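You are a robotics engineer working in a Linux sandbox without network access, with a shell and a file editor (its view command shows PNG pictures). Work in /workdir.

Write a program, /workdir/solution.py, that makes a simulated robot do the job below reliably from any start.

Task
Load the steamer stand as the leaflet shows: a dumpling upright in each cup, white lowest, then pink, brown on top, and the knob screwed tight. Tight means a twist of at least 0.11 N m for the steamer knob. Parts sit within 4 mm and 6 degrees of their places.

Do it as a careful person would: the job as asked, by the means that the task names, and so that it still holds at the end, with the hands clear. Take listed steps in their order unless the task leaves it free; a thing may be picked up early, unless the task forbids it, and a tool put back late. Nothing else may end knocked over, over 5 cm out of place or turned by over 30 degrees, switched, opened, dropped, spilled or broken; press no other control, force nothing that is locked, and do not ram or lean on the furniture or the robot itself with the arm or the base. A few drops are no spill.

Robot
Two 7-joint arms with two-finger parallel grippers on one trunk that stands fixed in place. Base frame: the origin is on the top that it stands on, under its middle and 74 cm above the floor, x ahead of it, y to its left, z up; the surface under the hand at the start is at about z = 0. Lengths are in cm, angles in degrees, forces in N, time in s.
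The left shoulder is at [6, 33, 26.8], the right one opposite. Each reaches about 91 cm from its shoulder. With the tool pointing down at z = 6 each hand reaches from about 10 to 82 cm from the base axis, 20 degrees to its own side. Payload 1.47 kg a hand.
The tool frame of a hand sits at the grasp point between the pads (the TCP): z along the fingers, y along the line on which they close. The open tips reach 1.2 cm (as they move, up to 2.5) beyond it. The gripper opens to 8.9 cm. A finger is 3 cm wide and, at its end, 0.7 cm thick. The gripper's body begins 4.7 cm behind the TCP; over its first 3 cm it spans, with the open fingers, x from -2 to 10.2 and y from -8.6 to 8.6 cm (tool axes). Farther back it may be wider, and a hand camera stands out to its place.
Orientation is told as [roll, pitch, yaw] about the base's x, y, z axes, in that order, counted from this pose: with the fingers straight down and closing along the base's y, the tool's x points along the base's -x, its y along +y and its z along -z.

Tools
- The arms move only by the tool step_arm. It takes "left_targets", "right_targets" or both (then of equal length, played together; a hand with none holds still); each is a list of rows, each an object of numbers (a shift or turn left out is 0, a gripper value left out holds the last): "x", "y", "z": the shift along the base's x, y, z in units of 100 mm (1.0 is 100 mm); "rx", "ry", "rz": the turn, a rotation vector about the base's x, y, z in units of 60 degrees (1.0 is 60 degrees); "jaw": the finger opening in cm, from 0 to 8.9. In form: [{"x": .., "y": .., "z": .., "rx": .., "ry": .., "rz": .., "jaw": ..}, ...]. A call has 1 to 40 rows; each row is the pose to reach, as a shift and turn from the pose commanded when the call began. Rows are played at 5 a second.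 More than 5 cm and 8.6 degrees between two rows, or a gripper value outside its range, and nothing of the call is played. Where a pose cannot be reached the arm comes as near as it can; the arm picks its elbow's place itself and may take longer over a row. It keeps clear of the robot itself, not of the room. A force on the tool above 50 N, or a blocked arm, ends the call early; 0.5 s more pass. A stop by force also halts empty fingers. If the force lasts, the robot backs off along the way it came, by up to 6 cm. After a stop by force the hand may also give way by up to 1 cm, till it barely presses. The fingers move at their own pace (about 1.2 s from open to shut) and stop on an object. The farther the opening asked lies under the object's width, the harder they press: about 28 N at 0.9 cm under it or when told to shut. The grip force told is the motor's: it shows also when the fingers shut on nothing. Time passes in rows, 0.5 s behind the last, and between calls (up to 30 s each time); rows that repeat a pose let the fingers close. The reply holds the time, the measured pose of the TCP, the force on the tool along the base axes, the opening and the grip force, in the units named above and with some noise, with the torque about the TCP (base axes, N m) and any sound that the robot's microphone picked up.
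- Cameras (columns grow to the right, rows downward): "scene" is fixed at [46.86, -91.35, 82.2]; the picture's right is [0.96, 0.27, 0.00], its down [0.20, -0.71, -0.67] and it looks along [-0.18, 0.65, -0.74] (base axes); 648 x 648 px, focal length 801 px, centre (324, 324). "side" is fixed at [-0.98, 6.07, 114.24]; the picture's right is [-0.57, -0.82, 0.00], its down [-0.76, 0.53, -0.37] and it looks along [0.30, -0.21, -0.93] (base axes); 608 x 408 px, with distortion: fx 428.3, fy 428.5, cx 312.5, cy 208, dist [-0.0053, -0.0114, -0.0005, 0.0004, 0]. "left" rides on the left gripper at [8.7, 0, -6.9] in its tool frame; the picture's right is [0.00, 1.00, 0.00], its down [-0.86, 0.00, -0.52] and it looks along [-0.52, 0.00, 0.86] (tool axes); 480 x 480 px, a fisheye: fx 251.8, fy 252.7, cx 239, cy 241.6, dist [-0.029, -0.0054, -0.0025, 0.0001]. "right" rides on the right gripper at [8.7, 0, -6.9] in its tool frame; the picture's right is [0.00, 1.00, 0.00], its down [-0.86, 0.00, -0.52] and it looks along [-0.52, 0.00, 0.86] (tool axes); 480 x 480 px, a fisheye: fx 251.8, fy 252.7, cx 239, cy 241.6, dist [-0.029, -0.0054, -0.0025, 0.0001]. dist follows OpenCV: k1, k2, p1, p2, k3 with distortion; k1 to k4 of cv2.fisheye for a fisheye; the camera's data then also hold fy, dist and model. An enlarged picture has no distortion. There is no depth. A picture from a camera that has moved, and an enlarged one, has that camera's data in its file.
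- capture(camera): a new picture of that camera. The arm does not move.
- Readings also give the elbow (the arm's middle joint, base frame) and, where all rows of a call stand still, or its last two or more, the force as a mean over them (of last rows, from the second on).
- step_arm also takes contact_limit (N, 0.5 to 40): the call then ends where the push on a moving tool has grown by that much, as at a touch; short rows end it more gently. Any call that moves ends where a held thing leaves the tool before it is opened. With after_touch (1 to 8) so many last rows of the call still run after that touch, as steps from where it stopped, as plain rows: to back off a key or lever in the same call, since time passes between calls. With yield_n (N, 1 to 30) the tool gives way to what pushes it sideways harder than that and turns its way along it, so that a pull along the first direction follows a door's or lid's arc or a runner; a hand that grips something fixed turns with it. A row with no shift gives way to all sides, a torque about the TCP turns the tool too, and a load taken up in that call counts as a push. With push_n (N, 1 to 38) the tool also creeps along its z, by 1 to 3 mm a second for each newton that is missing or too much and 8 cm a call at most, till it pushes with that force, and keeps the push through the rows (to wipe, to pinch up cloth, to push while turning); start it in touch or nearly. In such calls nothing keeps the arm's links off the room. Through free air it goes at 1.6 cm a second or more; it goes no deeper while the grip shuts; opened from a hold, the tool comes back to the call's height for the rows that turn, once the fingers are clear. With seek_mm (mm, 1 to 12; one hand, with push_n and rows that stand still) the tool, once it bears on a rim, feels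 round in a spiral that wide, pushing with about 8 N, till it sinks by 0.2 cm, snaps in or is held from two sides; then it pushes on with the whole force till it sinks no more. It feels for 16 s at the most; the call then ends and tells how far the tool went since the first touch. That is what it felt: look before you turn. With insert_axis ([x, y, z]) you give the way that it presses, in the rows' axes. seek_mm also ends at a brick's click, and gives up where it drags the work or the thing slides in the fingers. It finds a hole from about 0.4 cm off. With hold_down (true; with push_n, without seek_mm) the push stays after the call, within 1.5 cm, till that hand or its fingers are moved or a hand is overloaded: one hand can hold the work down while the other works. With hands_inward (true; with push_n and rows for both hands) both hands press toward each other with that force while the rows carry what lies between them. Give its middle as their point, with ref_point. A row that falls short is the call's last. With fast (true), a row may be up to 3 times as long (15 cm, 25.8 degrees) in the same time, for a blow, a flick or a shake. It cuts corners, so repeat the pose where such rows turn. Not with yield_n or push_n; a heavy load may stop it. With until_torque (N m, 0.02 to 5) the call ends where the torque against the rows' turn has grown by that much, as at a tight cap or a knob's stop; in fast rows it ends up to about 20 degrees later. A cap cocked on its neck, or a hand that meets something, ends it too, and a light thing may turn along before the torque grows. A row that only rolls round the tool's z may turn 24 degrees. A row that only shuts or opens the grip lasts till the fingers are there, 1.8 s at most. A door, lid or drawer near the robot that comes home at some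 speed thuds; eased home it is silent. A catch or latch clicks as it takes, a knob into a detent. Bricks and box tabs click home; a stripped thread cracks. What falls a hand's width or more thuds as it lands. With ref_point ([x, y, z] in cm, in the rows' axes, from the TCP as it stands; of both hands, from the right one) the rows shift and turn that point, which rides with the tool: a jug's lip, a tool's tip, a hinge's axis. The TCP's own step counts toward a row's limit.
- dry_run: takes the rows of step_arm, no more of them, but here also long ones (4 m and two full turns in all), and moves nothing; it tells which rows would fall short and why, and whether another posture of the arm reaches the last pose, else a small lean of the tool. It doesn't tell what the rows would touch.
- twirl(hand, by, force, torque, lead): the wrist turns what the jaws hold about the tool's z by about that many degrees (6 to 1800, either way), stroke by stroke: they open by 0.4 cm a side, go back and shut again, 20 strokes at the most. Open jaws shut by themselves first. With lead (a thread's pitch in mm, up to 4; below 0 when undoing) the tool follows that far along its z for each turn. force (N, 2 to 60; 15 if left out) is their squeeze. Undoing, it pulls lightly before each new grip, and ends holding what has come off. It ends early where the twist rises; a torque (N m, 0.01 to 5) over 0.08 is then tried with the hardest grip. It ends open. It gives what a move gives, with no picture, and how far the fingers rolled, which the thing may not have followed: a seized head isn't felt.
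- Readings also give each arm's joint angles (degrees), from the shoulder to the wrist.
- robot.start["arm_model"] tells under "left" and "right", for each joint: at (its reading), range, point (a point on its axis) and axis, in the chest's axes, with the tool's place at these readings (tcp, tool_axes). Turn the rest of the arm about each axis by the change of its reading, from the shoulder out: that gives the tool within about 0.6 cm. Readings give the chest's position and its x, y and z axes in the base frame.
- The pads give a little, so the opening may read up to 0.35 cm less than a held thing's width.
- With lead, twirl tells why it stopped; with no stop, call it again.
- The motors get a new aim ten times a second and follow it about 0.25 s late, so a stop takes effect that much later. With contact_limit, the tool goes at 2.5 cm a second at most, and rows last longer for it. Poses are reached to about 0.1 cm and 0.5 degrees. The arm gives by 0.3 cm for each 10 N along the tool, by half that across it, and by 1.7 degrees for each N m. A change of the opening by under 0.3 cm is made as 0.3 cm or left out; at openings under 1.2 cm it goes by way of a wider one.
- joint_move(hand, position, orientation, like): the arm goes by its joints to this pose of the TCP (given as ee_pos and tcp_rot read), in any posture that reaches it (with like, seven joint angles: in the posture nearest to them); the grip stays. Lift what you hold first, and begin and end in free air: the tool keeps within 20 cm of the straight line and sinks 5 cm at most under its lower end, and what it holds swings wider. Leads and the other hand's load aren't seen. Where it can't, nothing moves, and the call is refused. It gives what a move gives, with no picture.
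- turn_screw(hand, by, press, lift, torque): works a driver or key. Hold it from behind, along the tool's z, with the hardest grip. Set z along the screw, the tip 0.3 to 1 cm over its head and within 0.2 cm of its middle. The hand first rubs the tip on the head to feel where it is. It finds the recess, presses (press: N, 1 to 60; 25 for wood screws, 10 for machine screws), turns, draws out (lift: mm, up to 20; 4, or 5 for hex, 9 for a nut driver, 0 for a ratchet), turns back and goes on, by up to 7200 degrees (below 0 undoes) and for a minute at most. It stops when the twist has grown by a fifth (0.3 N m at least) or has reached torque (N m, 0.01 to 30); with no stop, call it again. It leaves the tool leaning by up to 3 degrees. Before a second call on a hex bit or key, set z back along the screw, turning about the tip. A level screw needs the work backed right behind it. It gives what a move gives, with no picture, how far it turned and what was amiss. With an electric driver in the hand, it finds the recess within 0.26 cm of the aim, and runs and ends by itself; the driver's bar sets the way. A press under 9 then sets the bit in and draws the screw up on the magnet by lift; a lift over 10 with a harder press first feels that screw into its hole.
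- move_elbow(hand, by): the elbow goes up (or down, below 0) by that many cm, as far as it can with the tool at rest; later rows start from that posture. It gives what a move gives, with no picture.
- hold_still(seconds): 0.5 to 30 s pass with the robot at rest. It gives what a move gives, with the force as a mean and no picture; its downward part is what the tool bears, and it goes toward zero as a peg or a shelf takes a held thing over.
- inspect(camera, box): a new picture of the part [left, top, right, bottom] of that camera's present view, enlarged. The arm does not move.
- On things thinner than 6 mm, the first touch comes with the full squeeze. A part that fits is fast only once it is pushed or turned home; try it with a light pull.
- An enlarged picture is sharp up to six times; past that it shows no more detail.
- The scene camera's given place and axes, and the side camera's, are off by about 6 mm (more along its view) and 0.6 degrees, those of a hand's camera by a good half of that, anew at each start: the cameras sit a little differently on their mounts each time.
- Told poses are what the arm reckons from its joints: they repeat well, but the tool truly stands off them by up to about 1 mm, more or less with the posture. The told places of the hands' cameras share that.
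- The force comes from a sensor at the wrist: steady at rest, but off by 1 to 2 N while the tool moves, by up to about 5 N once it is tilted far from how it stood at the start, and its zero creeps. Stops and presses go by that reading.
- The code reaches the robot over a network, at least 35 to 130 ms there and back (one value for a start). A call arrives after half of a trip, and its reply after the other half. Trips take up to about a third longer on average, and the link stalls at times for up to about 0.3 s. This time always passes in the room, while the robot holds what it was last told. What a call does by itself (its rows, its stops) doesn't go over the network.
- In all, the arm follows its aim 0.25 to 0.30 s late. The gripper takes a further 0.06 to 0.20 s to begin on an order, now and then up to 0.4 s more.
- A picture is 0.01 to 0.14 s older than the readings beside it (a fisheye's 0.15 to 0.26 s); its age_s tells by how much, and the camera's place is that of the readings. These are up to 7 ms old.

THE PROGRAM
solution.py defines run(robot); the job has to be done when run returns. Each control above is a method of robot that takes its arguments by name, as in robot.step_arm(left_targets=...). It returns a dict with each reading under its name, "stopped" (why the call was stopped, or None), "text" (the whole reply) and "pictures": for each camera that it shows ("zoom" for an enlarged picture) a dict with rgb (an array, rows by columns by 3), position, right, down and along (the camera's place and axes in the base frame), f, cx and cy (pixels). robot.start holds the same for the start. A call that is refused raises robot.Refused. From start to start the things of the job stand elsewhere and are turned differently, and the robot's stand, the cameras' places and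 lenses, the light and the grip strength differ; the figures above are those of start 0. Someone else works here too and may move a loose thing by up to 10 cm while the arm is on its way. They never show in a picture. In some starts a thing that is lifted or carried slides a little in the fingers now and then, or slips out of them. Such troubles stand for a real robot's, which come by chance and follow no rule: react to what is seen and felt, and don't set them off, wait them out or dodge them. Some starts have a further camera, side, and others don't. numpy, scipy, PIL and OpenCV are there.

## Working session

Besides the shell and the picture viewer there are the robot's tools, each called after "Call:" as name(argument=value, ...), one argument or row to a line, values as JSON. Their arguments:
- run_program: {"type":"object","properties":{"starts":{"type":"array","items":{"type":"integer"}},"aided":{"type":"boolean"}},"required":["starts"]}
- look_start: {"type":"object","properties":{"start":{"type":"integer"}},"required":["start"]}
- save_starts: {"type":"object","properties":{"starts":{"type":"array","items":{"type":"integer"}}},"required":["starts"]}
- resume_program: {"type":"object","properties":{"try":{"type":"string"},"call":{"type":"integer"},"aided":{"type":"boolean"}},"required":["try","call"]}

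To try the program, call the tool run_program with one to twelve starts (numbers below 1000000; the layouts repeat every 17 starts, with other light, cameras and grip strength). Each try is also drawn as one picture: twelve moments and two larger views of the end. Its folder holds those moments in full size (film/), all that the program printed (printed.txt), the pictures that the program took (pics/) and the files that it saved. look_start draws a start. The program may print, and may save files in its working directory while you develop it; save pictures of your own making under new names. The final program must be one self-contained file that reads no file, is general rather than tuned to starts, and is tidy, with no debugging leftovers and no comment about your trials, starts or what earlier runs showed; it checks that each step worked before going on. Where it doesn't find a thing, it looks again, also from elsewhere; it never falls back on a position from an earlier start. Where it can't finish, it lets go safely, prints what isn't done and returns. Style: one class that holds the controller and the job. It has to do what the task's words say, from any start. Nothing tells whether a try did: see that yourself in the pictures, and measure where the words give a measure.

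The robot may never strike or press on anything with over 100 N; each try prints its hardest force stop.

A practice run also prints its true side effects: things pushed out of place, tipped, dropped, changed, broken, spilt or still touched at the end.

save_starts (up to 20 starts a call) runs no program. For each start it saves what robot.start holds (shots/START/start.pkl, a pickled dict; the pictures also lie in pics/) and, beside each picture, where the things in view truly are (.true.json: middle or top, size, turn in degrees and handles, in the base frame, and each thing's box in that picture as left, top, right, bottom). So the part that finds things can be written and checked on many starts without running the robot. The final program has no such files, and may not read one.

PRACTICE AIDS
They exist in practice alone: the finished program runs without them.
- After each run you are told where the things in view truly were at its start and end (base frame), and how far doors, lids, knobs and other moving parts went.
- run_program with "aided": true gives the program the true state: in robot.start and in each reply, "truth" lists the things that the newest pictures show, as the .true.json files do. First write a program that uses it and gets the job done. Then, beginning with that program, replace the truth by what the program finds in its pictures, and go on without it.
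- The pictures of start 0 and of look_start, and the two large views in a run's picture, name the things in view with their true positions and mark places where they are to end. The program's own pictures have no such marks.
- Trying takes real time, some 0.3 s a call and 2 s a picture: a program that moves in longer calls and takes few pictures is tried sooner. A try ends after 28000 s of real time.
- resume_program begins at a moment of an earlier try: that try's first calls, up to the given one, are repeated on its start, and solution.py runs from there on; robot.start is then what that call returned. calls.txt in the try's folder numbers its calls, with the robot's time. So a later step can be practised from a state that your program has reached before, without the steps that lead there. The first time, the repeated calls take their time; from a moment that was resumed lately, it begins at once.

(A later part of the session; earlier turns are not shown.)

```bash
cd /workdir; cat src/70_look* src/80_map*
```

```text
    # ------------------------------------------------------------------ pictures

    def as_view(self, picture):
        """A picture of the working hand's camera with its corrected pose and its edges."""
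        told = np.array([picture["right"], picture["down"], picture["along"]])
        view = dict(told=(np.array(picture["position"]), Rotation.from_matrix(told).as_matrix()),
                    focal=np.array([picture["f"], picture.get("fy", picture["f"])]),
                    centre=np.array([picture["cx"], picture["cy"]]), fisheye=picture.get("dist"),
                    rgb=picture["rgb"], tool=self.pose(self.hand), opening=self.opening(self.hand),
                    joints={hand: self.joints(hand) for hand in self.arm}, **edge_field(tones(picture["rgb"])))
        return self.corrected(view, self.mount)

    @staticmethod
    def corrected(view, mount):
        """The view with its told pose shifted and turned by mount, in the camera's axes."""
        place, axes = view["told"]
        return dict(view, place=place + mount[:3] @ axes, axes=spun(mount[3:]) @ axes)

    def camera_at(self, place, rot):
        """The wide view that the working hand's camera has with the tool at this pose."""
        was, faced = self.wide["tool"]
        told, axes = self.wide["told"]
        carry = rot @ faced.T
        return self.corrected(dict(self.wide, told=(place + carry @ (told - was), axes @ carry.T)), self.mount)

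    def capture(self):
        return self.as_view(self.call("capture", camera=self.hand)["pictures"][self.hand])

    def enlarge(self, centre, radius):
        """A picture of a ball's worth of the scene, enlarged unless it is wide already."""
        view = self.camera_at(*self.pose(self.hand))
        sideways = np.linalg.svd([centre - view["place"]])[2][1:]
        pixels = project(view, centre + ring(radius, np.arange(0, 360, 30))[:, :2] @ sideways)
        half = max(np.ptp(pixels, axis=0).max() / 2, 30)
        if half > 135:
            return self.capture()
        middle = np.clip((pixels.min(0) + pixels.max(0)) / 2, half, np.array(view["rgb"].shape[1::-1]) - half)
        box = [int(round(v)) for v in (*(middle - half), *(middle + half))]
        return self.as_view(self.call("inspect", camera=self.hand, box=box)["pictures"]["zoom"])

    def go_and_look(self, spot, height, tilt, back=0.0, azimuths=range(0, 360, 15)):
        """Bring the camera to a height over spot, back cm aside, with the hand leaning by tilt."""
        rots = leaning(np.array(azimuths), tilt)
        was, faced = self.wide["tool"]
        eyes = np.r_[spot[:2], 0] + ring(back, azimuths, height)
        _, q = self.postures(self.hand, eyes - rots @ (faced.T @ (self.wide["told"][0] - was)), rots)
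        self.travel_to_any(self.hand, q)

    def unhidden(self, view, points, things):
        """Which points the view shows past the robot, the room and these things."""
        cover = [body_balls(thing["kind"], thing["place"], thing["rot"]) for thing in things]
        for hand, q in view["joints"].items():
            centres, radii, _ = self.arm_balls(hand, q, hand_balls(view["opening"] if hand == self.hand else 8.9))
            cover.append(np.c_[centres[0], radii])
        cover = np.vstack(cover) - [*view["place"], 0]
        cover = cover[np.linalg.norm(cover[:, :3], axis=1) > cover[:, 3] + 1.5]
        away, sight = np.linalg.norm(cover[:, :3], axis=1), unit(points - view["place"])
        along, length = sight @ cover[:, :3].T, np.linalg.norm(points - view["place"], axis=-1, keepdims=True)
        hit = (along > 0) & (along < length) & (away ** 2 - along ** 2 < (cover[:, 3] + 0.02 * away) ** 2)
        way = points[..., None, :] - sight[..., None, :] * np.minimum(np.arange(0, 25, 4.0), length)[..., None]
        return ~hit.any(-1) & (self.gap_to_room(way).min(-1) > -0.5) & in_picture(view, points)

    # ------------------------------------------------------------------ measuring

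    def fit(self, thing, views, freedom, reach, shape=np.eye(3), calibrate=False):
        """Fit a thing's outline to the edges in views: its foot, its axes and the mean agreement.

        The rows of freedom are the likely shifts and turns, about its foot; shape squashes it.
        With calibrate, the camera's place on its mount is fitted too.
        """
        others = [other for other in self.things if other is not thing and other["kind"] != "stand"
                  and (other["kind"] != "plate" or other["place"][2] > thing["place"][2] + 1)]
        loose = np.array([0.4, 0.4, 0.7, 0.4, 0.4, 0.4] if calibrate else [])
        x = np.zeros(len(loose) + len(freedom))

        def unpack(x):
            change = x[len(loose):] @ np.array(freedom)
            mount = self.mount + x[:6] * loose if calibrate else self.mount
            foot, rot = thing["place"] + change[:3], spun(change[3:]) @ thing["rot"]
            seen = [self.corrected(view, mount) for view in views]
            return mount, foot, rot, [(view, *outline(thing["kind"], foot, rot @ shape, view["place"])) for view in seen]

        def misfit(x):
            off = np.concatenate([((project(view, points) - pixels) * normals).sum(1) for (view, points, _), (pixels, normals, _)
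                                  in zip(unpack(x)[3], edges)]) * 3 / reach
            return np.r_[weights * np.sign(off) * np.sqrt(np.log1p(off ** 2)), x * 0.7]

        while reach > 0.1:
            edges = [nearest_edges(*shown, reach) for shown in unpack(x)[3]]
            visible = np.concatenate([self.unhidden(view, points, others) for view, points, _ in unpack(x)[3]])
            weights = visible * np.concatenate([weight for *_, weight in edges])
            x = least_squares(misfit, x, method="lm", diff_step=1e-4, max_nfev=150).x
            reach *= 0.7
        self.mount, foot, rot, shown = unpack(x)
        support = np.concatenate([near_agreement(*seen) for seen in shown])
        return foot, rot, (support * visible).sum() / max(visible.sum(), 0.25 * len(visible))

    @staticmethod
    def search(kind, view, poses, shifts, shape=np.eye(3)):
        """Of these poses (foot, axes), each moved by these shifts, the one whose outline suits the view best."""
        best, shifts = (-9, *poses[0]), shifts.reshape(-1, 1, 3)
        for foot, rot in poses:
            points, tangents = outline(kind, foot, rot @ shape, view["place"])
            keep = in_picture(view, points)
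            if keep.any():
                score = agreement(view, points[keep] + shifts, tangents[keep]).mean(1)
                if score.max() > best[0]:
                    best = score.max(), foot + shifts[score.argmax(), 0], rot
        return best[1:]

    def settled(self, thing, view, reach, rots):
        """The pose (foot, axes, agreement) of a thing at rest near its place, turned about as one of rots."""
        kind, before, spot = thing["kind"], dict(thing), spot_under(thing)
        thing["place"], thing["rot"] = self.search(kind, view, [(resting(kind, spot, rot), rot) for rot in rots],
                                                   grid((-reach, reach + 0.01), (-reach, reach + 0.01), 0.1))
        axis, freedom = thing["rot"][:, 2], list(np.diag([0.5, 0.5, 0.02, 0, 0, 10])[[0, 1, 2, 5][:4 if kind == "plate" else 2]])
        if 20 < tilt_of(thing["rot"]) < 170:
            freedom += [np.r_[0.1 * UP, 0, 0, 0]] + pivots(MIDDLE * axis, (UP, 15), (unit(np.cross(axis, UP)), 6))
        found = self.fit(thing, [view], freedom, 0.3)
        thing.update(before)
        return found

    def measure(self, thing, view=None, reach=1.0, yaws=(0,)):
        """Look at a thing at rest and bring its pose up to date; False if it is not there."""
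        kind = thing["kind"]
        view = view or self.enlarge(middle(thing), {"plate": PLATE_RADIUS, "stand": FOOT_RADIUS}.get(kind, 2.2) + reach)
        foot, rot, support = self.settled(thing, view, reach, [np.eye(3)] if kind in PROFILES else turn(2, yaws) @ thing["rot"])
        self.note("measure", dict(thing, place=foot, rot=rot), view, support)
        marks = marked(view, kind, foot, rot) if kind in MARKS else 1
        if marks < (0.7 if kind == "knob" else 0.45):
            lying = [self.settled(thing, view, reach, turn(2, sector + np.arange(0, 60, 15)) @ turn(1, tilt))
                     for tilt in TOPPLED[kind] + (110,) * self.in_cup(thing) for sector in range(0, 360 if tilt < 180 else 1, 60)]
            merits = [found[2] + marked(view, kind, *found[:2]) for found in lying]
            self.note("lying", dict(thing, place=lying[np.argmax(merits)][0], rot=lying[np.argmax(merits)][1]), lying[np.argmax(merits)][2], marks, max(merits))
            if max(merits) > support + marks:
                foot, rot, support = lying[np.argmax(merits)]
        if support >= 0.45:
            thing.update(place=foot, rot=rot)
        return support >= 0.45

    def measure_held(self, view=None):
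        """Look at the thing in the fingers and bring its pose there up to date; False if it is not seen."""
        thing, (tool, axes) = self.held, self.pose(self.hand)
        kind, (foot, rot) = thing["kind"], self.held_pose()
        plate, across, level = kind == "plate", axes[:, 1], np.cross(axes[:, 1], UP)
        view = view or self.enlarge(foot + MIDDLE * rot[:, 2], 9 if plate else 3.2)
        squash = max(1 - self.opening(self.hand) / 3.37, 0) * (kind in COLOURS)
        shape = np.eye(3) - squash * np.outer(across @ rot, across @ rot)
        shifts = [0.1 * across] + ([0.2 * level, 0.2 * UP] if plate else [0.3 * UP])
        turns = [(across, 3 if plate else 2)] + [(axes[:, 0], 0.5), (rot[:, 2], 3)] * plate
        pinch = tool + axes[:, 2] * 1.5 - foot
        freedom = [np.r_[shift, 0, 0, 0] for shift in shifts] + pivots(pinch, *turns)
        thing.update(place=foot, rot=rot)
        found = self.fit(thing, [view], freedom, 0.5, shape)
        if found[2] < 0.55:
            # It may have sagged, swung or spun between the fingers.
            swings = [spun(across * swing) @ spun(rot[:, 2] * spin) for swing in range(-21, 22, 3)
                      for spin in (range(-42, 43, 6) if plate else (0,))]
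            thing["place"], thing["rot"] = self.search(kind, view, [(foot + pinch - swing @ pinch, swing @ rot) for swing in swings],
                                                       np.outer(np.arange(-1.8, 0.5, 0.1), UP), shape)
            found = max(found, self.fit(thing, [view], freedom, 0.5, shape), key=lambda found: found[2])
        self.note("held", dict(thing, place=found[0], rot=found[1]), view, found[2])
        if found[2] >= 0.42:
            foot, rot = found[:2]
        thing.update(place=foot, rot=rot, in_hand=((foot - tool) @ axes, axes.T @ rot))
        return found[2] >= 0.42

    def measure_rod(self):
        """Where the end of the rod stands in the hub of the top plate, which leaves it some play."""
        rod = dict(kind="rod", place=self.stand["place"] + KNOB_SEAT * UP, rot=np.eye(3))
        view = self.enlarge(rod["place"] + 0.6 * UP, 1.6)
        rod["place"] = self.search("rod", view, [(rod["place"], rod["rot"])], grid((-0.24, 0.25), (-0.24, 0.25), 0.03))[0]
        foot, _, support = self.fit(rod, [view], np.diag([0.05, 0.05, 0, 0, 0, 0])[:2], 0.11)
        self.note("rod", dict(rod, place=foot), view, support)
        return foot * [1, 1, 0] if support > 0.4 else self.stand["place"]

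    def note(self, *what):
        pass

    def calibrate(self):
        """Find how the camera sits on its mount, from a plate seen from several sides."""
        plate = min(self.loose("plate"), key=lambda thing: apart(thing["place"], (34, -12)), default=None)
        if plate is None:
            raise Setback("no plate is in sight")
        views, toward = [], heading(self.arm[self.hand]["points"][0] - plate["place"])
        for height, tilt, back, side, spread in ((26, -20, -3, 0, 180), (23, 0, 9, -110, 30), (23, 0, 9, 0, 30),
                                                 (23, 0, 9, 110, 30), (16, 35, 16, 0, 180)):
            try:
                self.go_and_look(plate["place"], height, tilt, back, toward + side + np.arange(-spread, spread + 1, 15))
            except Setback:
                continue
            self.settle()
            views.append(self.enlarge(plate["place"] + DECK * UP, PLATE_RADIUS + 1))
        if len(views) < 3:
            raise Setback("the camera cannot be brought round a plate")
        self.mount = np.zeros(6)
        plate["place"], plate["rot"], support = self.fit(plate, views, np.diag([1, 1, 0.01, 0, 0, 10])[[0, 1, 2, 5]], 1.1,
                                                         calibrate=True)
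        self.note("calibrate", plate, views, support)
        if support < 0.5:
            self.mount = np.zeros(6)
            raise Setback("the plate did not stay still while the camera was calibrated")

    # ------------------------------------------------------------------ mapping the table

    def survey(self, scatter=0.0):
        """Wide pictures of the whole table from above."""
        views = []
        for eye in ((20, -5), (42, -5), (36, -33), (38, -56), (18, -60)):
            try:
                self.go_and_look(eye + self.rng.uniform(-scatter, scatter, 2), 46 - scatter, -20,
                                 azimuths=range(-120, -40, 15) if eye[1] < -50 else range(0, 360, 15))
            except Setback:
                continue
            views.append(self.capture())
        if not views:
            raise Setback("the arm cannot get above the table")
        return views

    def map_room(self, views):
        """Find the leaflet and the counter, and with them the wall and the shelf."""
        views = [self.corrected(view, self.mount) for view in views]

        def best(kind, places, yaws):
            places, found = places.reshape(-1, 1, 3), []
            for rot in turn(2, yaws):
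                points, tangents = outline(kind, places, rot, None)
                score = sum((agreement(view, points, tangents) * in_picture(view, points)
                             * (project(view, points)[..., 1] < 0.62 * len(view["rgb"]))).mean(1) for view in views)
                found.append((score.max(), places[score.argmax(), 0], rot))
            score, place, rot = max(found, key=lambda row: row[0])
            self.note("room", kind, score, place)
            if score < 0.6:
                raise Setback("the %s was not found" % kind)
            return place, rot

        x, y, _ = best("leaflet", grid((45, 66), (-75, -20), 0.4), [0])[0]
        leaflet = best("leaflet", grid((x - 2, x + 2), (y - 2, y + 2), 0.2), np.arange(-5, 5.1))
        x, y, _ = best("counter", grid((5, 25), (y - 36, y - 15), 0.3), [0])[0]
        wall = leaflet[0][0] + LEAFLET_RISE[0] + 3.5
        self.leaflet = leaflet
        self.blocks = MAST + [((wall, -300, 0), (200, 300, 200)), ((x - 0.3, -300, 0), (200, y + 0.4, COUNTER_TOP + 0.2)),
                              ((wall - 26, -300, 44), (200, y - 3, 200))]

    def overhead(self, views, z):
        """The views laid over each other on the level z: edge directions, and colours against the table's."""
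        field = tone = total = 0
        cells, coarse = MAP + z * UP, MAP[2::5, 2::5] + z * UP
        stack = [thing for thing in self.things if "tier" in thing and thing["place"][2] > z]
        for view in views:
            view = self.corrected(view, self.mount)
            weight = self.unhidden(view, coarse, stack) * np.clip(unit(view["place"] - coarse)[..., 2] - 0.55, 0, 1) ** 2
            weight = cv2.resize(weight.astype(np.float32), MAP.shape[1::-1])[..., None]
            seen = tones(sample(view["rgb"], project(view, cells)))
            if (weight > 0.02).any():
                field = field + edge_field(seen)["direction"] * weight
                tone = tone + (seen - np.median(seen[weight[..., 0] > 0.02], 0)) * weight
                total = total + weight
        return field / (total + 0.005), tone / (total + 1e-6)

    def map_things(self, views):
        """Find the stand, the tray and everything that is not on the stand yet."""
        def turned(field, cell):
            window = cv2.getRectSubPix(field[..., 0], (91, 91), (float(cell[1]), float(cell[0]))), cv2.getRectSubPix(
                field[..., 1], (91, 91), (float(cell[1]), float(cell[0])))
            rots = turn(2, np.arange(0, 90, 3.0))
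            cups = circles(*[(x, y, 0, CUP_RADIUS, 60) for x, y, _ in CUPS])
            return max(rots, key=lambda rot: match(np.dstack(window), cups[0] @ rot.T, cups[1] @ rot.T)[45, 45])

        def discs_in(field, circle):
            bases = [np.zeros(3)] + [arm["points"][0] for arm in self.arm.values()]
            return [cell for cell in peaks(match(field, *circle), 4, 0.48) if min(apart(MAP[cell], base) for base in bases) > 10]

        rim = circles((0, 0, 0, PLATE_RADIUS - 0.05, 200))
        if self.border is not None and self.filled == len(self.plates) < 3:
            # A plate that left the fingers over the rod has gone down it.
            seat = self.stand["place"] + (COLLAR_TOP + len(self.plates) * HUB_TOP) * UP
            field = self.overhead(views, seat[2] + DECK)[0]
            for cell in [cell for cell in discs_in(field, rim) if apart(MAP[cell], seat) < 1][:1]:
                self.plates.append(dict(kind="plate", place=seat, rot=turned(field, cell), tier=len(self.plates)))
                self.things.append(self.plates[-1])
        top = self.plates[-1] if self.plates else None
        field = self.overhead(views, top["place"][2] + DECK if top else FOOT_TOP)[0]
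        cells = discs_in(field, rim if top else circles((0, 0, 0, FOOT_RADIUS, 200)))
        if top:
            cells = sorted((cell for cell in cells if apart(MAP[cell], top["place"]) < 12),
                           key=lambda cell: apart(MAP[cell], top["place"]))
        if not cells:
            raise Setback("the stand was not found")
        if top:
            spin = wrap(heading(turned(field, cells[0])[:, 0]) - heading(top["rot"][:, 0]), 90)
            self.shift_stack(top["place"], MAP[cells[0]], spin if apart(top["place"], MAP[cells[0]]) > 1.5 else 0)
        else:
            self.stand = dict(kind="stand", place=MAP[cells[0]], rot=np.eye(3), tier=-1)
            self.things = [self.stand]
        self.things = [thing for thing in self.things if "tier" in thing]

        field, tone = self.overhead(views, DECK)
        for cell in discs_in(field, rim):
            if len(self.plates) + len(self.loose("plate")) < 3 and apart(MAP[cell], self.stand["place"]) > 8:
                self.things.append(dict(kind="plate", place=MAP[cell], rot=turned(field, cell)))
        discs = [(thing["place"], PLATE_RADIUS if thing["kind"] == "plate" else FOOT_RADIUS)
                 for thing in self.things if thing["kind"] in EDGES]
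        border = max(place[1] + radius for place, radius in discs) if self.border is None else self.border

        self.tray = None
        leaf = cv2.morphologyEx((tone[..., 1] < -0.3).astype(np.uint8), cv2.MORPH_OPEN, np.ones((5, 5)))
        count, labels, stats, _ = cv2.connectedComponentsWithStats(leaf)
        if count > 1 and stats[1:, 4].max() * MAP_PITCH ** 2 > 200:
            centre, size, yaw = cv2.minAreaRect(MAP[labels == 1 + stats[1:, 4].argmax()][:, :2].astype(np.float32))
            self.tray = np.r_[centre, 0], turn(2, yaw + 90 * (size[1] > size[0]))

        score = np.maximum(*[match(field, *circles((0, 0, 0, radius, 48))) for radius in (1.5, 1.72)])
        tone = cv2.GaussianBlur(tone, (0, 0), 0.55 / MAP_PITCH)
        for cell in peaks(score, 2, 0.4):
            kind, off = likeness(tone[cell], TONES)
            if (off < 2.2 - 0.9 * (score[cell] < 0.55) and MAP[cell][1] < border
                    and all(apart(MAP[cell], place) > radius + 0.3 for place, radius in discs) and self.missing(kind)):
                self.things.append(dict(kind=kind, place=self.on_ground(MAP[cell]), rot=np.eye(3)))
        self.note("map", views)

    def fence_off(self):
        """Whatever stands to the left of the steamer's parts belongs to someone else: keep off it."""
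        if len(self.loose("plate")) < 3:
            raise Setback("not all plates are in sight")
        self.border = max(plate["place"][1] for plate in self.loose("plate")) + PLATE_RADIUS + 0.5
        self.blocks = self.blocks + [((8, self.border, 0), (80, 200, 9)), ((self.leaflet[0][0], self.border + 3, 0), (80, 200, 27))]
        self.clutter = HUB_TOP

    def on_ground(self, place):
        """The place at the height of what lies under it."""
        return np.r_[place[:2], TRAY_FLOOR if self.tray and self.outside_tray(place) < -1 else 0]

    def loose(self, kind):
        return [thing for thing in self.things if thing["kind"] == kind and "tier" not in thing]

    def missing(self, kind):
        return kind in TOPPLED and sum(thing["kind"] == kind for thing in self.things) < (1 if kind == "knob" else 4)

    def shift_stack(self, was, now, spin, but=None):
        """Move the stand and its load as its axis went from was to now and it turned by spin."""
        for thing in self.things:
            if "tier" in thing and thing is not but:
                thing["place"] = np.r_[now[:2], was[2]] + turn(2, spin) @ (thing["place"] - was)
                thing["rot"] = turn(2, spin) @ thing["rot"]
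```

```bash
cd /workdir; cat src/85_hand*
```

```text
    # ------------------------------------------------------------------ handling

    @staticmethod
    def grips(kind):
        """For each grip on an upright thing: the tool's axes at all azimuths, its foot in the tool frame, a cost."""
        return [(leaning(AZIMUTHS, tilt), np.array([x, 0, z]) - leaning(0, tilt).T @ UP * height, cost)
                for tilt, height, x, z, cost in GRIPS[kind]]

    def rise_at(self, thing):
        """The way up from a thing to where the arm may swing: clear of the rod, and of the arm's own base."""
        place = thing["place"]
        if apart(place, self.stand["place"]) < PLATE_RADIUS:
            return max(ROD_TOP + 0.5 - place[2], 7) * UP
        if thing["kind"] in PROFILES and self.gap_to_pedestal(place + 5 * UP) < 3.2:
            return 7 * UP + 4.5 * unit((place - self.arm[self.hand]["points"][0]) * [1, 1, 0])
        return 7 * UP

    def approaches(self, thing, slack=0.15, onward=lambda rots, offset: 0):
        """Ways to come at a standing thing; onward tells what a grip costs where the thing is to go."""
        kind, ways = thing["kind"], []
        for rots, offset, cost in self.grips(kind):
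            offset = offset - rots[0].T @ UP * DROPS[0] * self.in_cup(thing)
            there = self.stations(thing["place"], offset, thing["rot"] @ rots, self.rise_at(thing), JAWS[kind][0], kind, [thing], slack)
            cost += onward(rots, offset) if there else 0
            ways += [dict(way, cost=way["cost"] + cost) for way in there if cost < 99]
            if any(way["cost"] < 6 for way in ways):
                break
        return ways

    def rescues(self, thing, slack=0.15):
        """Ways to come at a toppled thing, across its axis; best are those from which the hand can stand it up."""
        kind, axis, ways = thing["kind"], thing["rot"][:, 2], []
        for lean in LEANS:
            rots = leaning(heading(axis) + AZIMUTHS, lean)
            skew = abs(rots[:, :, 1] @ axis)
            pinch = PINCH - rots[0].T @ UP * 0.35 * abs(np.sin(np.radians(lean)))
            for way in self.stations(middle(thing), pinch, rots[skew < (0.2 if slack > 0 else 2)], self.rise_at(thing),
                                     JAWS[kind][0], kind, [thing], slack):
                held = way["rot"].T @ thing["rot"]
                left = tilt_of(leaning(0, np.arange(LEANS[0], LEANS[-1] + 1)) @ held).min()
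                cost = way["cost"] + 10 * abs(held[1, 2]) + left / 12 + 8 * (left > RIGHTING[kind]) + abs(lean) / 60
                ways.append(dict(way, cost=cost, offset=pinch - MIDDLE * held[:, 2]))
        return ways

    def hover(self, ways):
        """Go to the top of the best of these ways that the arm can get to."""
        for way in sorted(ways, key=lambda way: way["cost"] + np.linalg.norm(way["q"] - self.joints(self.hand)) / 400)[:4]:
            if self.travel(self.hand, way["q"]):
                self.settle()
                return way
        raise Setback("the arm finds no way there")

    def gripping(self, kind):
        """Whether the fingers feel as they do on this kind of thing."""
        least, most = JAWS[kind][3]
        return least < self.opening(self.hand) < most and self.state[self.hand + "_grasp_force"] > 1.0

    def close_on(self, thing, way):
        """Bring the fingers down round a thing and close them."""
        goal = thing["place"] - way["rot"] @ way["offset"]
        if self.glide(goal, way["rot"], pace=0.5, rest=1, contact_limit=4):
            raise Setback("the fingers met something on their way to the %s" % thing["kind"])
        self.set_jaw(JAWS[thing["kind"]][1])
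        self.note("gripped", thing)
        if not self.gripping(thing["kind"]):
            raise Setback("the fingers did not get hold of the %s" % thing["kind"])

    def fetch(self, things, plan):
        """Take one of these things along a way that plan(thing, slack) offers; a toppled one is stood up first."""
        if not things:
            raise Setback("the next part is not in sight")
        for slack in (0.15, -0.35):
            for thing in sorted(things, key=lambda thing: (toppled(thing), apart(thing["place"], self.stand["place"]))):
                for _ in range(8):
                    was = dict(thing)
                    ways = (self.rescues if toppled(was) else plan)(thing, slack)
                    if not ways:
                        break
                    self.set_jaw(JAWS[thing["kind"]][0])
                    way = self.hover(ways)
                    self.locate(thing, reach=1.2)
                    if apart(was["place"], thing["place"]) < 0.8 and tilt_of(was["rot"].T @ thing["rot"]) < (15 if toppled(was) else 3):
                        self.pick(thing, way)
                        if not toppled(was):
                            return thing
                        self.put_down()
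        raise Setback("the hand has no way to the %s" % things[0]["kind"])

    def pick(self, thing, way):
        """Take a thing from the top of a way to it."""
        self.glide(thing["place"] - way["rot"] @ way["offset"] + way["rise"] / 2, way["rot"], rest=3)
        self.locate(thing, reach=0.4)
        self.close_on(thing, way)
        self.take_hold(thing)
        self.shift(way["rise"] / 10, pace=0.2)
        self.shift(way["rise"] * 0.9, pace=1.2, rest=2)
        self.check_held()

    def take_hold(self, thing):
        tool, axes = self.pose(self.hand)
        thing["in_hand"] = (thing["place"] - tool) @ axes, axes.T @ thing["rot"]
        self.held = thing

    def locate(self, thing, view=None, reach=1.0):
        if not self.measure(thing, view, reach, (-3, 0, 3) if thing["kind"] == "plate" else (0,)):
            raise Setback("the %s is not where it was" % thing["kind"])

    def check_held(self, view=None):
        if not (self.gripping(self.held["kind"]) and self.measure_held(view)):
            raise Setback("the %s has slipped in the fingers" % self.held["kind"])

    def carrying(self, foot, rise, yaws=AZIMUTHS, slack=0.15):
        """Ways to set the held thing down upright at foot, turned to one of the yaws."""
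        (offset, rot), kind = self.held["in_hand"], self.held["kind"]
        return self.stations(foot, offset, turn(2, yaws) @ rot.T, rise * UP, JAWS[kind][2], kind, slack=slack)

    def hold_at(self, foot, yaw=None, **options):
        """Bring the held thing's foot to a place, upright, and turned to yaw if one is given."""
        offset, rot = self.held["in_hand"]
        now = self.pose(self.hand)[1] @ rot
        righted = Rotation.align_vectors(UP, now[:, 2])[0].as_matrix() @ now
        if yaw is not None:
            righted = turn(2, wrap(yaw - heading(righted[:, 0]), 90)) @ righted
        return self.glide(foot - righted @ rot.T @ offset, righted @ rot.T, **options)

    def held_pose(self):
        (tool, axes), (offset, rot) = self.pose(self.hand), self.held["in_hand"]
        return tool + axes @ offset, axes @ rot

    def let_go(self, foot):
        """Open the fingers; the thing is then taken to stand at foot."""
        thing = self.held
        thing.update(place=foot, rot=turn(2, heading(self.held_pose()[1][:, 0])))
        self.held = None
        self.set_jaw(JAWS[thing["kind"]][2])

    def free_spots(self, radius):
        """Some spots of the bare table with room for a thing, the best first."""
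        spots = grid((24, 52), (-76, self.border), 1.5).reshape(-1, 3)
        cost = (crowding(self.elbow_room(spots) - radius - 0.5, 6) + np.linalg.norm(spots - self.pose(self.hand)[0], axis=1) / 40
                + 3 * (np.linalg.norm(spots - self.stand["place"], axis=1) < 20))
        if self.tray:
            cost += 99 * (self.outside_tray(spots) < 0)
        return [spots[k] for k in np.argsort(cost)[:60:10] if cost[k] < 99]

    def landings(self):
        """Ways to set the held thing on the table: upright, or so that it stands up, or else lying handier than it did."""
        kind, (offset, rot) = self.held["kind"], self.held["in_hand"]
        spots = self.free_spots(PLATE_RADIUS if kind == "plate" else 3.0)
        turns = [turn(2, AZIMUTHS) @ rot.T] + [leaning(AZIMUTHS, lean) for lean in np.linspace(LEANS[0], LEANS[-1], 16)]
        for rots in sorted(turns, key=lambda rots: tilt_of(rots[0] @ rot)):
            tilt = tilt_of(rots[0] @ rot)
            if tilt > RIGHTING[kind] and all(abs(tilt - lying) > 8 for lying in TOPPLED.get(kind, ())):
                continue
            height = MIDDLE * (rots[0] @ rot)[2, 2] - underside(kind, rots[0] @ rot)
            for spot in spots:
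                ways = self.stations(spot + (height + 0.15) * UP, offset + MIDDLE * rot[:, 2], rots, 7 * UP, JAWS[kind][0], kind)
                if tilt > RIGHTING[kind]:
                    ways = list({round(heading(way["rot"][:, 1]) / 40): way for way in ways[::-1]}.values())
                    for way in ways:
                        lying = dict(kind=kind, place=resting(kind, spot, way["rot"] @ rot), rot=way["rot"] @ rot)
                        way["cost"] += min([later["cost"] for later in self.rescues(lying)], default=50)
                if ways:
                    return spot, ways
        raise Setback("no free spot was found for the %s" % kind)

    def put_down(self):
        """Set the held thing on a free spot of the table, and see how it comes to rest."""
        thing, (spot, ways) = self.held, self.landings()
        self.hover(ways)
        if not self.gripping(thing["kind"]):
            raise Setback("the %s has slipped out of the fingers" % thing["kind"])
        self.measure_held()
        self.shift((1.5 - spot_under(thing)[2]) * UP, pace=0.5, contact_limit=3)
        if not self.state["stopped"]:
            self.shift(-1.35 * UP, pace=0.12, rest=1, contact_limit=2)
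        thing["place"], thing["rot"] = self.held_pose()
        rot = thing["rot"] if tilt_of(thing["rot"]) > RIGHTING[thing["kind"]] + 5 else turn(2, heading(thing["rot"][:, 0]))
        thing.update(place=resting(thing["kind"], spot_under(thing) * [1, 1, 0], rot), rot=rot)
        self.held = None
        self.set_jaw(JAWS[thing["kind"]][0])
        self.shift(7 * UP, pace=1.0, rest=2)
        self.locate(thing, reach=1.8)
```

```bash
cd /workdir; cat src/90_job*; cat dev/dbg.py dev/e8.py
```

```text
    # ------------------------------------------------------------------ the stack

    def top(self):
        return self.plates[-1] if self.plates else self.stand

    def stack(self):
        return [thing for thing in self.things if "tier" in thing]

    def stacked(self, kind):
        return [thing for thing in self.stack() if thing["kind"] == kind]

    def seat(self, cup):
        return self.top()["place"] + self.top()["rot"] @ CUPS[cup]

    def measure_stack(self, view=None, yaws=(0,)):
        """Look at the top of the stack and bring the poses of all its parts up to date."""
        top = self.top()
        was = top["place"]
        if not self.measure(top, view, 0.8, yaws):
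            raise Setback("the stand is not where it was")
        top["place"][2] = was[2]
        self.shift_stack(was, top["place"], 0, but=top)

    def make_room(self):
        """Set the stand a little aside if a plate on it would meet the arm's base or a loose thing."""
        here = self.stand["place"]
        if self.elbow_room(here, self.stack()) > PLATE_RADIUS + 0.6:
            return
        spots = here + grid((-4, 4.1), (-4, 4.1), 0.25).reshape(-1, 3)
        shifts = np.linalg.norm(spots - here, axis=1)
        merit = np.minimum(self.elbow_room(spots, self.stack()), PLATE_RADIUS + 1.4) - 0.3 * shifts - 99 * (shifts > 4)
        aside = spots[merit.argmax()] - here
        (rots, offset, _), opening = self.grips("stand")[0], JAWS["stand"][0]
        self.set_jaw(opening)
        way = self.hover(self.stations(here, offset, rots, 6 * UP + aside / 2, opening, "stand", [self.stand]))
        self.measure_stack()
        self.glide(self.stand["place"] - way["rot"] @ offset + 5 * UP, way["rot"])
        self.close_on(self.stand, way)
        start = self.pose(self.hand)[0]
        self.shift(0.3 * UP)
        self.shift(aside, pace=0.4, contact_limit=8)
        self.shift(-0.3 * UP, rest=1)
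        self.shift_stack(self.stand["place"], self.stand["place"] + self.pose(self.hand)[0] - start, 0)
        self.set_jaw(opening)
        self.shift(6 * UP, rest=2)
        self.measure_stack()

    def walled_in(self, thing):
        """Whether the stack, as it grows, will keep the hand from a small thing before that thing's turn comes."""
        tier = COLOURS.index(thing["kind"]) if thing["kind"] in COLOURS else len(COLOURS) - 1
        if tier < len(self.plates) or apart(thing["place"], self.stand["place"]) > 20:
            return False
        foot, present = self.stand["place"] + (COLLAR_TOP + tier * HUB_TOP) * UP, self.things
        self.things = [thing, self.stand, dict(kind="plate", place=foot)] + [
            dict(kind=COLOURS[tier], place=foot + cup, rot=np.eye(3)) for cup in ring(CUP_CIRCLE, range(0, 360, 45), CUP_FLOOR)]
        ways, self.things = toppled(thing) or self.approaches(thing, 0.0), present
        return toppled(thing) or not ways and bool(self.approaches(thing, -0.35))

    def carry_off(self):
        """Set small things on the free table if they lie on a plate, or where the stack is to grow."""
        for thing in [thing for thing in self.things if thing["kind"] in PROFILES and "tier" not in thing]:
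            spot = spot_under(thing)
            if (any(apart(spot, plate["place"]) < PLATE_RADIUS and spot[2] >= plate["place"][2] for plate in self.loose("plate") + self.plates[-1:])
                    or not self.plates and apart(spot, self.stand["place"]) < PLATE_RADIUS + 2.3 or self.walled_in(thing)):
                self.fetch([thing], self.approaches)
                self.put_down()

    # ------------------------------------------------------------------ plates

    def best_facing(self):
        """The yaw of the plates that lets the hand get to all four cups most easily."""
        def effort(yaw):
            costs = []
            for foot in self.stand["place"] + np.outer([COLLAR_TOP, COLLAR_TOP + 2 * HUB_TOP], UP):
                for cup in ring(CUP_CIRCLE, yaw + np.arange(0, 360, 90), CUP_FLOOR):
                    ways = next(filter(None, (self.ways_into(foot + cup, offset, rots, COLOURS[0])
                                              for rots, offset, _ in self.grips(COLOURS[0]))), [dict(cost=40)])
                    costs.append(ways[0]["cost"])
            return np.linalg.norm(costs)

        return min(range(0, 90, 15), key=effort)

    def thread_on(self, axis, home, yaw=None):
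        """Lower the held thing over the rod's end until its foot is below home; where it butts, try a little aside."""
        across = unit(self.pose(self.hand)[1][:, 1] * [1, 1, 0])
        for deeper, aside in PECKS:
            self.hold_at(axis + deeper * np.cross(across, UP) + aside * across + (ROD_TOP + 0.35) * UP, yaw, rest=3)
            self.shift(-1.3 * UP, pace=0.1, contact_limit=5)
            self.check_held()
            self.note("peck", self.held, deeper, aside, self.held["place"])
            if self.held["place"][2] < home:
                return
            self.shift((ROD_TOP + 0.35 - self.held["place"][2]) * UP)
        raise Setback("the %s does not go onto the rod" % self.held["kind"])

    def add_plate(self):
        """Thread a plate onto the rod, its cups over those of the lowest plate, and lower it to its seat."""
        seat = COLLAR_TOP + len(self.plates) * HUB_TOP
        rise, (rots, offset, _) = ROD_TOP + 1.0 - seat, self.grips("plate")[0]
        facing = heading(self.plates[0]["rot"][:, 0]) if self.plates else self.best_facing()
        onto = self.stations(self.stand["place"] + seat * UP, offset, rots, rise * UP, JAWS["plate"][2], "plate")

        def plan(plate, slack):
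            ways = []
            for way in self.approaches(plate, slack):
                costs = [last["cost"] for last in onto
                         if abs(wrap(heading((last["rot"] @ way["rot"].T @ plate["rot"])[:, 0]) - facing, 90)) <= 5]
                if costs:
                    ways.append(dict(way, cost=way["cost"] + min(costs)))
            return ways

        plate = self.fetch(self.loose("plate"), plan)
        self.hover(self.carrying(self.stand["place"] + seat * UP, rise, facing + np.arange(0, 360, 90)))
        for _ in range(3):
            view = self.capture()
            self.check_held(view)
            self.measure_stack(view)
            if apart(plate["place"], self.stand["place"]) < 0.15:
                break
            self.hold_at(self.stand["place"] + (ROD_TOP + 0.7) * UP, facing, rest=3)
        self.thread_on(self.stand["place"], ROD_TOP - 0.65, facing)
        for _ in range(4):
            self.shift((seat - 0.3 - self.held_pose()[0][2]) * UP, pace=0.5, contact_limit=5)
            self.note("down", plate, self.held_pose()[0])
            if self.held_pose()[0][2] < seat + 0.25:
                break
            self.check_held()
        else:
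            raise Setback("the plate does not slide down the rod")
        self.let_go(self.stand["place"] + seat * UP)
        plate["tier"] = len(self.plates)
        self.plates.append(plate)
        self.shift(rise * UP, rest=2)
        self.measure_stack(yaws=np.arange(-45, 45, 3))

    def true_up(self):
        """Turn the top plate by its hub until its cups lie over those of the lowest plate."""
        plate = self.top()
        for _ in range(0 if self.stacked("knob") else 3):
            skew = wrap(heading(self.plates[0]["rot"][:, 0]) - heading(plate["rot"][:, 0]), 90)
            if abs(skew) < 3:
                return
            self.set_jaw(JAWS["plate"][0])
            way = self.hover(self.approaches(plate))
            self.measure_stack()
            self.close_on(plate, way)
            self.take_hold(plate)
            self.hold_at(plate["place"], heading(plate["rot"][:, 0]) + np.clip(skew, -25, 25), twist=3, rest=1, contact_limit=8)
            self.let_go(plate["place"])
            self.shift(way["rise"], rest=2)
            self.measure_stack(yaws=np.arange(-45, 45, 3))

    # ------------------------------------------------------------------ dumplings

    def ways_into(self, seat, offset, rots, colour, skip=(), slack=-0.35):
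        """Ways to bring a dumpling into a cup; where the fingers have no room there, they let go a little higher."""
        for drop in DROPS:
            ways = self.stations(seat + drop * UP, offset, rots, (ROD_TOP + 0.5 - seat[2]) * UP, JAWS[colour][2], colour, skip, slack)
            if ways:
                return [dict(way, drop=drop * UP, cost=way["cost"] + 12 * (drop - DROPS[0])) for way in ways]
        return []

    def add_dumpling(self, colour, cup):
        """Set a dumpling upright in a cup of the top plate."""
        def plan(dumpling, slack):
            def onward(rots, offset):
                ways = self.ways_into(self.seat(cup), offset, rots, colour, [dumpling])
                return ways[0]["cost"] if ways else 99

            return self.approaches(dumpling, slack, onward)

        dumpling = self.fetch(self.loose(colour), plan)
        offset, rot = dumpling["in_hand"]
        way = self.hover(self.ways_into(self.seat(cup), offset, turn(2, AZIMUTHS) @ rot.T, colour, slack=-0.5))
        self.measure_stack()
        self.hold_at(self.seat(cup) + 4 * UP, rest=2)
        self.check_held()
        self.measure_stack(self.capture())
        aim = self.seat(cup) + DRAW * np.cross(self.pose(self.hand)[1][:, 1], UP)
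        self.hold_at(aim + 2 * UP)
        self.hold_at(aim + way["drop"], pace=0.4, rest=1, contact_limit=4)
        self.note("lowered", dumpling, self.seat(cup), self.held_pose()[0])
        self.let_go(self.seat(cup))
        dumpling.update(tier=self.top()["tier"], cup=cup)
        self.shift(4 * UP, pace=1.0)
        self.shift(way["rise"] - 4 * UP, rest=2)
        view = self.enlarge(self.top()["place"] + 2 * UP, PLATE_RADIUS + 0.8)
        self.measure_stack(view)
        if not self.measure(dumpling, view, 0.8) or toppled(dumpling):
            del dumpling["tier"], dumpling["cup"]
            raise Setback("a %s dumpling does not stand in its cup" % colour)
        self.note("placed", dumpling, self.seat(cup))

    def review(self, plate):
        """See from above what lies on a plate; only what stands well in a cup of its own tier counts as loaded."""
        self.go_and_look(plate["place"], ROD_TOP + 19, -20, -3)
        self.settle()
        view, tier = self.enlarge(plate["place"] + 2 * UP, PLATE_RADIUS + 1), plate.get("tier")
        if tier is None:
            self.locate(plate, view)
        else:
            self.measure_stack(view, np.arange(-45, 45, 3))
        self.things = [thing for thing in self.things if thing["kind"] not in PROFILES
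                       or apart(thing["place"], plate["place"]) > PLATE_RADIUS or thing.get("tier", tier) != tier]
        steel = tone_at(view, plate["place"] + BRIDGES @ plate["rot"].T)
        for k, spot in enumerate(plate["place"] + np.vstack([CUPS, ring(5.4, [45, 135, 225, 315], DECK)]) @ plate["rot"].T):
            thing = dict(kind=likeness(tone_at(view, spot + PATCH) - steel, TINTS)[0], place=spot, rot=np.eye(3))
            self.note("tint", thing["kind"], tone_at(view, spot + PATCH) - steel)
            if (self.missing(thing["kind"]) and self.measure(thing, view, 0.9 if k < 4 else 1.6)
                    and all(np.linalg.norm(middle(thing) - middle(other)) > 2.5 for other in self.things)):
                self.things.append(thing)
                if (k < 4 and tier is not None and thing["kind"] == COLOURS[tier] and not toppled(thing)
                        and apart(thing["place"], spot) < 0.32):
                    thing.update(tier=tier, cup=k)
                self.note("reviewed", thing, spot)

    def fill(self, colour):
        """Bring the top plate to where it has a dumpling standing well in each cup."""
        for _ in range(3):
            self.true_up()
            self.carry_off()
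            for cup in sorted({0, 1, 2, 3} - {thing["cup"] for thing in self.stacked(colour)}):
                self.add_dumpling(colour, cup)
            self.review(self.top())
            if len(self.stacked(colour)) == 4:
                return
        raise Setback("the %s dumplings do not stay in their cups" % colour)

    # ------------------------------------------------------------------ the knob

    def add_knob(self):
        """Set the knob on the end of the rod."""
        knob, rise = self.fetch(self.loose("knob"), self.approaches), 4.0
        self.hover(self.carrying(self.stand["place"] + KNOB_SEAT * UP, rise))
        self.check_held()
        self.measure_stack(self.capture())
        self.hold_at(self.stand["place"] + (KNOB_SEAT + rise - 0.2) * UP, rest=3)
        self.check_held()
        self.thread_on(self.measure_rod(), ROD_TOP - 0.38)
        self.let_go(knob["place"])
        knob["tier"] = len(self.plates)
        self.shift(rise * UP, rest=2)

    def stroking(self, knob):
        """Ways to come straight down on the knob that leave room for a stroke."""
        hand, opening, ways = self.hand, JAWS["knob"][0], []
        tool, (rots, offset, _) = hand_balls(opening), self.grips("knob")[0]
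        for way in self.stations(knob["place"], offset, rots, 4 * UP, opening, "knob", [knob]):
            q = way["low"] + np.outer(np.linspace(0, STROKE, 7), np.eye(7)[6])
            p = self.arm_balls(hand, q, tool)[0][:, -len(tool):]
            gap = np.minimum(self.arm_gap(hand, q, tool), (self.gap_to_room(p) - tool[:, 3]).min(1) - 1)
            cost = way["cost"] + (crowding(gap, 2.5) + self.awkwardness(hand, q) + 99 * (self.joint_room(hand, q) < 0)).max()
            if cost < 20:
                ways.append(dict(way, cost=cost))
        return ways

    def measure_knob(self, knob):
        """Bring the pose of the knob on the rod up to date; it is about as high as it was."""
        view = self.enlarge(knob["place"] + UP, 2.6)
        foot, _, support = self.fit(knob, [view], np.diag([0.1, 0.1, 0.5, 0, 0, 0])[:3], 0.5)
        self.note("measure", dict(knob, place=foot), view, support)
        if support < 0.45:
            del knob["tier"]
            raise Setback("the knob is not on the rod")
        knob["place"] = foot

    def screw_down(self, knob):
        """Run the knob down the thread stroke by stroke, then tighten it."""
        self.set_jaw(JAWS["knob"][0])
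        way = self.hover(self.stroking(knob))
        self.measure_stack()
        snug = False
        for stroke in range(48):
            if stroke % 4 == 0 or snug:
                if stroke:
                    self.measure_stack(self.capture())
                knob["place"] = np.r_[self.stand["place"][:2], knob["place"][2]]
                self.measure_knob(knob)
            self.close_on(knob, way)
            if snug and knob["place"][2] < KNOB_SEAT + 0.22 and self.tighten():
                break
            snug = self.step(self.rows(-0.03 * UP, -STROKE * UP, twist=9, rest=1), until_torque=0.1)
            self.note("stroke", knob, stroke)
            self.set_jaw(JAWS["knob"][2])
            self.glide(knob["place"] - way["rot"] @ way["offset"], way["rot"], twist=20, rest=1)
        else:
            raise Setback("the knob does not come tight")
        self.tight = True
        self.set_jaw(JAWS["knob"][0])
        self.shift(6 * UP, rest=2)

    def tighten(self):
        """Turn the gripped knob in small steps while pushing the stand down; True once the twist is reached."""
        slack, twists = self.state[self.hand + "_ft_torque"][2], []
        self.step([{}] * 8, push_n=PUSH, hold_down=True)
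        while len(twists) < 20:
            self.step(self.rows(0 * UP, -3 * UP, rest=2))
            twists.append(self.state[self.hand + "_ft_torque"][2] - slack)
            if len(twists) > 1 and min(twists[-2:]) > TWIST:
                self.note("tight", np.array(twists))
                return True
        self.note("not tight", np.array(twists))
        return False

    # ------------------------------------------------------------------ the job

    def get_bearings(self, scatter):
        """Map the table; the first time, also map the room and calibrate the camera."""
        self.travel("left", PARKED)
        views = self.survey(scatter)
        if self.border is None:
            self.map_room(views)
            self.map_things(views)
            self.clutter = 9.0
            self.calibrate()
            self.map_room(views)
        self.map_things(views)
        if self.border is None:
            self.fence_off()
        for plate in self.plates[-1:] + self.loose("plate"):
            if any(map(self.missing, TOPPLED)):
                self.review(plate)

    def load(self):
        """Do what is left of the job, in its order."""
        for tier, colour in enumerate(COLOURS):
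            if len(self.plates) == tier:
                self.carry_off()
                self.make_room()
                self.carry_off()
                self.add_plate()
            if len(self.plates) == tier + 1 and self.filled == tier:
                self.fill(colour)
                self.filled += 1
        if self.loose("knob"):
            self.carry_off()
            self.add_knob()
        elif not self.stacked("knob"):
            # It may have left the fingers on the rod's end; screwing it down begins with a look at that.
            self.things.append(dict(kind="knob", place=self.stand["place"] + (ROD_TOP - 0.55) * UP, rot=np.eye(3), tier=3))
        if not self.tight:
            self.screw_down(self.stacked("knob")[0])
        self.fill(COLOURS[-1])

    def back_off(self):
        """Get the hand clear and empty."""
        self.settle()
        if self.held is not None and ("tier" in self.held or not self.gripping(self.held["kind"])):
            self.things = [thing for thing in self.things if thing is not self.held or "tier" in thing]
            self.held = None
        if self.held is None:
            self.set_jaw(min(self.opening(self.hand) + 0.9, 8.9))
        place = self.pose(self.hand)[0]
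        height = ROD_TOP + 6 if self.stand and apart(place, self.stand["place"]) < 11 else 11
        if place[2] < height:
            self.step(self.rows((height - place[2]) * UP, pace=1.0))
        if self.held is not None:
            self.put_down()

    def undone(self):
        """The steps that are not done, in words."""
        steps = [step for tier, colour in enumerate(COLOURS)
                 for step, done in (("plate %d" % (tier + 1), tier < len(self.plates)),
                                    ("the %s dumplings" % colour, len(self.stacked(colour)) == 4)) if not done]
        return steps + ["the knob"] * (not self.tight)

    def work(self):
        """Try the job until it is done, or until several tries in a row have brought it no further."""
        troubles, stalled, reached = (Setback, self.robot.Refused, ValueError), 0, -1
        while stalled < 7:
            try:
                if reached >= 0:
                    self.back_off()
                self.get_bearings(min(2.0 * stalled, 6))
                self.load()
                break
            except troubles as trouble:
                print("Setback: %s." % trouble)
            stalled = 1 if len(self.stack()) > reached else stalled + 1
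            reached = max(reached, len(self.stack()))
        else:
            try:
                self.back_off()
            except troubles:
                if self.held is not None:
                    self.step(self.rows(-self.pose(self.hand)[0][2] * UP, pace=0.5), contact_limit=3)
                    self.set_jaw(JAWS[self.held["kind"]][0])
                    self.step(self.rows(10 * UP))
        print("Not done: %s." % ", ".join(self.undone()) if self.undone() else "The steamer stand is loaded and its knob is tight.")


import pickle, time
np.set_printoptions(precision=2, suppress=True, linewidth=190)
_out = open('log.txt', 'w'); _print = print
def print(*a, **k):
    _print(*a, file=_out, flush=True)
    if str(a[0]).startswith(('Setback', 'Not', 'The')): _print(str(a[0])[:110])


class Dev(Steamer):
    log = []; calls = 0

    def true_of(s, thing):
        name = {'plate': 'steamer plate', 'stand': 'steamer stand'}.get(thing['kind'], thing['kind'])
        L = [t for t in s.state.get('truth') or [] if name in t['name']]
        c = thing['place'] + thing['rot'][:, 2] * {'plate': 2.3, 'stand': 8.1, 'knob': 1.3}.get(thing['kind'], 1.6)
        return c, min(L, key=lambda t: np.linalg.norm(t['centre'] - c), default=None)

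    def truth(s, thing):
        c, t = s.true_of(thing)
        if not t: return 'tilt %.0f' % tilt_of(thing['rot'])
        y = ' dyaw %.0f' % wrap(heading(thing['rot'][:, 0]) - t['yaw'], 90) if thing['kind'] == 'plate' else ''
        return 'est-true %s tilt %.0f/%s%s' % (c - t['centre'], tilt_of(thing['rot']), t['tilt'], y)

    def slim(s, v):
        return {k: cv2.imencode('.jpg', x, [1, 96, cv2.IMWRITE_JPEG_SAMPLING_FACTOR, cv2.IMWRITE_JPEG_SAMPLING_FACTOR_444])[1] if k == 'rgb' else x for k, x in v.items() if k not in ('energy', 'direction')}

    def keep(s, what, thing, views, **k):
        s.log.append(dict(what=what, thing=thing and dict(thing), views=[s.slim(v) for v in views], things=[dict(t) for t in s.things if t is not thing and t is not s.held], truth=s.state.get('truth'), mount=s.mount, blocks=s.blocks, leaflet=s.leaflet, tray=s.tray, border=s.border, t=s.state['t'], **k))

    def note(s, what, *a):
        d = s.state; head = '%6.1f c%d %-8s' % (d['t'], s.calls, what)
        if what in ('measure', 'held'):
            print(head, '#%d' % len(s.log), a[0]['kind'], a[0]['place'], 'sup %.2f' % a[2], s.truth(a[0])); s.keep(what, a[0], [a[1]], support=a[2])
        elif what == 'calibrate': print(head, s.mount, len(a[1]), 'sup %.2f' % a[2], s.truth(a[0]))
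        elif what == 'map':
            print(head, '#%d' % len(s.log), len(s.things), 'counter', np.array(s.blocks[3][1][1]), 'leaflet', s.leaflet[0][:2], ' '.join('%s(%.0f,%.0f)' % (t['kind'][:2], *t['place'][:2]) for t in s.things if 'tier' not in t or t is s.stand))
            s.keep(what, None, a[0])
        elif what == 'lying':
            s.log[-1].setdefault('lying', []).append((dict(a[0]), a[1]))
            print(head, 'LYING' if a[3] > s.log[-1]['support'] + a[2] else 'no', 'tilt %.0f head %.0f sup %.2f upmarks %.2f merit %.2f' % (tilt_of(a[0]['rot']), heading(a[0]['rot'][:, 2]), *a[1:]), s.truth(a[0]))
        elif what == 'tint':
            if a[0] not in ('steel',) + COLOURS or a[0] == 'white' and a[1][2] < 0.045 or a[0] == 'steel' and a[1][2] > 0.018: print(head, *a)
        elif what == 'rod':
            print(head, '#%d' % len(s.log), a[0]['place'], 'vs stand', a[0]['place'][:2] - s.stand['place'][:2], 'sup %.2f' % a[2]); s.keep(what, a[0], [a[1]], support=a[2])
        elif what in ('placed', 'reviewed'):
            c, t = s.true_of(a[0]); P = s.true_of(s.top())[1]
            if t and P:
                cups = np.array(P['centre']) + CUPS @ turn(2, P['yaw']).T; off = min((t['centre'] - cups)[:, :2], key=np.linalg.norm); R = s.pose('right')[1]
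                print(head, 'seen %.2f' % apart(a[0]['place'], a[1]), 'off %.2f' % np.linalg.norm(off), 'out %.2f side %.2f' % (off @ np.cross(R[:, 1], UP)[:2], off @ R[:2, 1]), 'tilt', t['tilt'], 'z', t['centre'][2])
            else: print(head, 'seen %.2f' % apart(a[0]['place'], a[1]), 'tilt %.0f' % tilt_of(a[0]['rot']))
        elif what == 'filled':
            try:
                s.go_and_look(s.stand['place'], s.top()['place'][2] + 27, -20, -3); s.settle()
                print(head, '#%d' % len(s.log)); s.keep(what, s.top(), [s.enlarge(s.top()['place'] + 2 * UP, 9)])
            except Setback: print(head, 'no view')
        else:
            print(head, a[0]['kind'] if a and isinstance(a[0], dict) else '', *[x for x in a if not isinstance(x, dict)], 'w', d['right_opening'], 'g', d['right_grasp_force'], 'F', d['right_contact_force'], 'T', d['right_ft_torque'])

    def save(s, name='state.pkl'):
        pickle.dump({k: v for k, v in s.__dict__.items() if k not in ('robot', 'state')} | dict(st={k: v for k, v in s.state.items() if k != 'pictures'}), open(name, 'wb'))
        print('SAVED', name, 't', s.state['t'], 'call', s.calls)

    @classmethod
    def restore(c, robot, path):
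        s = c.__new__(c); d = pickle.load(open(path, 'rb')); s.__dict__.update(d); s.robot = robot; s.state = dict(d['st']); s.state.update(robot.start); return s

    def dump(s):
        pickle.dump(s.log, open('log.pkl', 'wb')); print('cpu', time.process_time())

    def call(s, name, **a):
        try: r = Steamer.call(s, name, **a)
        except s.robot.Refused as e:
            print('       REFUSED', name, str(e)[:200], s.joints('right'), np.array(a.get('like', []))); raise
        s.calls += 1
        if name == 'joint_move' and abs(s.joints(a['hand']) - a['like']).max() > 12: print('       POSTURE', s.joints(a['hand']), np.array(a['like']))
        if r.get('stopped'): print('%6.1f c%d   STOP' % (r['t'], s.calls), name, r['stopped'][:95], r['right_ee_pos'], 'w', r['right_opening'], 'g', r['right_grasp_force'])
        for l in r.get('text', '').split('\n'):
            if 'sound' in l.lower() or 'heard' in l.lower(): print('       SOUND', l[:150])
        return r

    def route(s, hand, a, b, barred, lean):
        t = time.process_time(); c = Steamer.route(s, hand, a, b, barred, lean)
        if c is None or len(c) > 5 or time.process_time() - t > 3: print('       ROUTE', c and len(c), a, b, s.travel_gap(hand, np.array([a, b])), '%.1fs' % (time.process_time() - t))
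        return c


class Job(Dev):
    def fill(s, colour):
        if not s.stacked(colour) and EMPTY:
            things = s.things; print('EMPTY review'); s.things = [t for t in things if t['kind'] != colour]; n = len(s.things); s.review(s.top()); print('EMPTY found', len(s.things) - n); s.things = things
        Dev.fill(s, colour)
    def get_bearings(s, scatter):
        Dev.get_bearings(s, scatter); s.save('state%d.pkl' % s.calls)
EMPTY = True
def run(robot):
    s = Job(robot)
    try: s.work()
    finally: s.dump()
```

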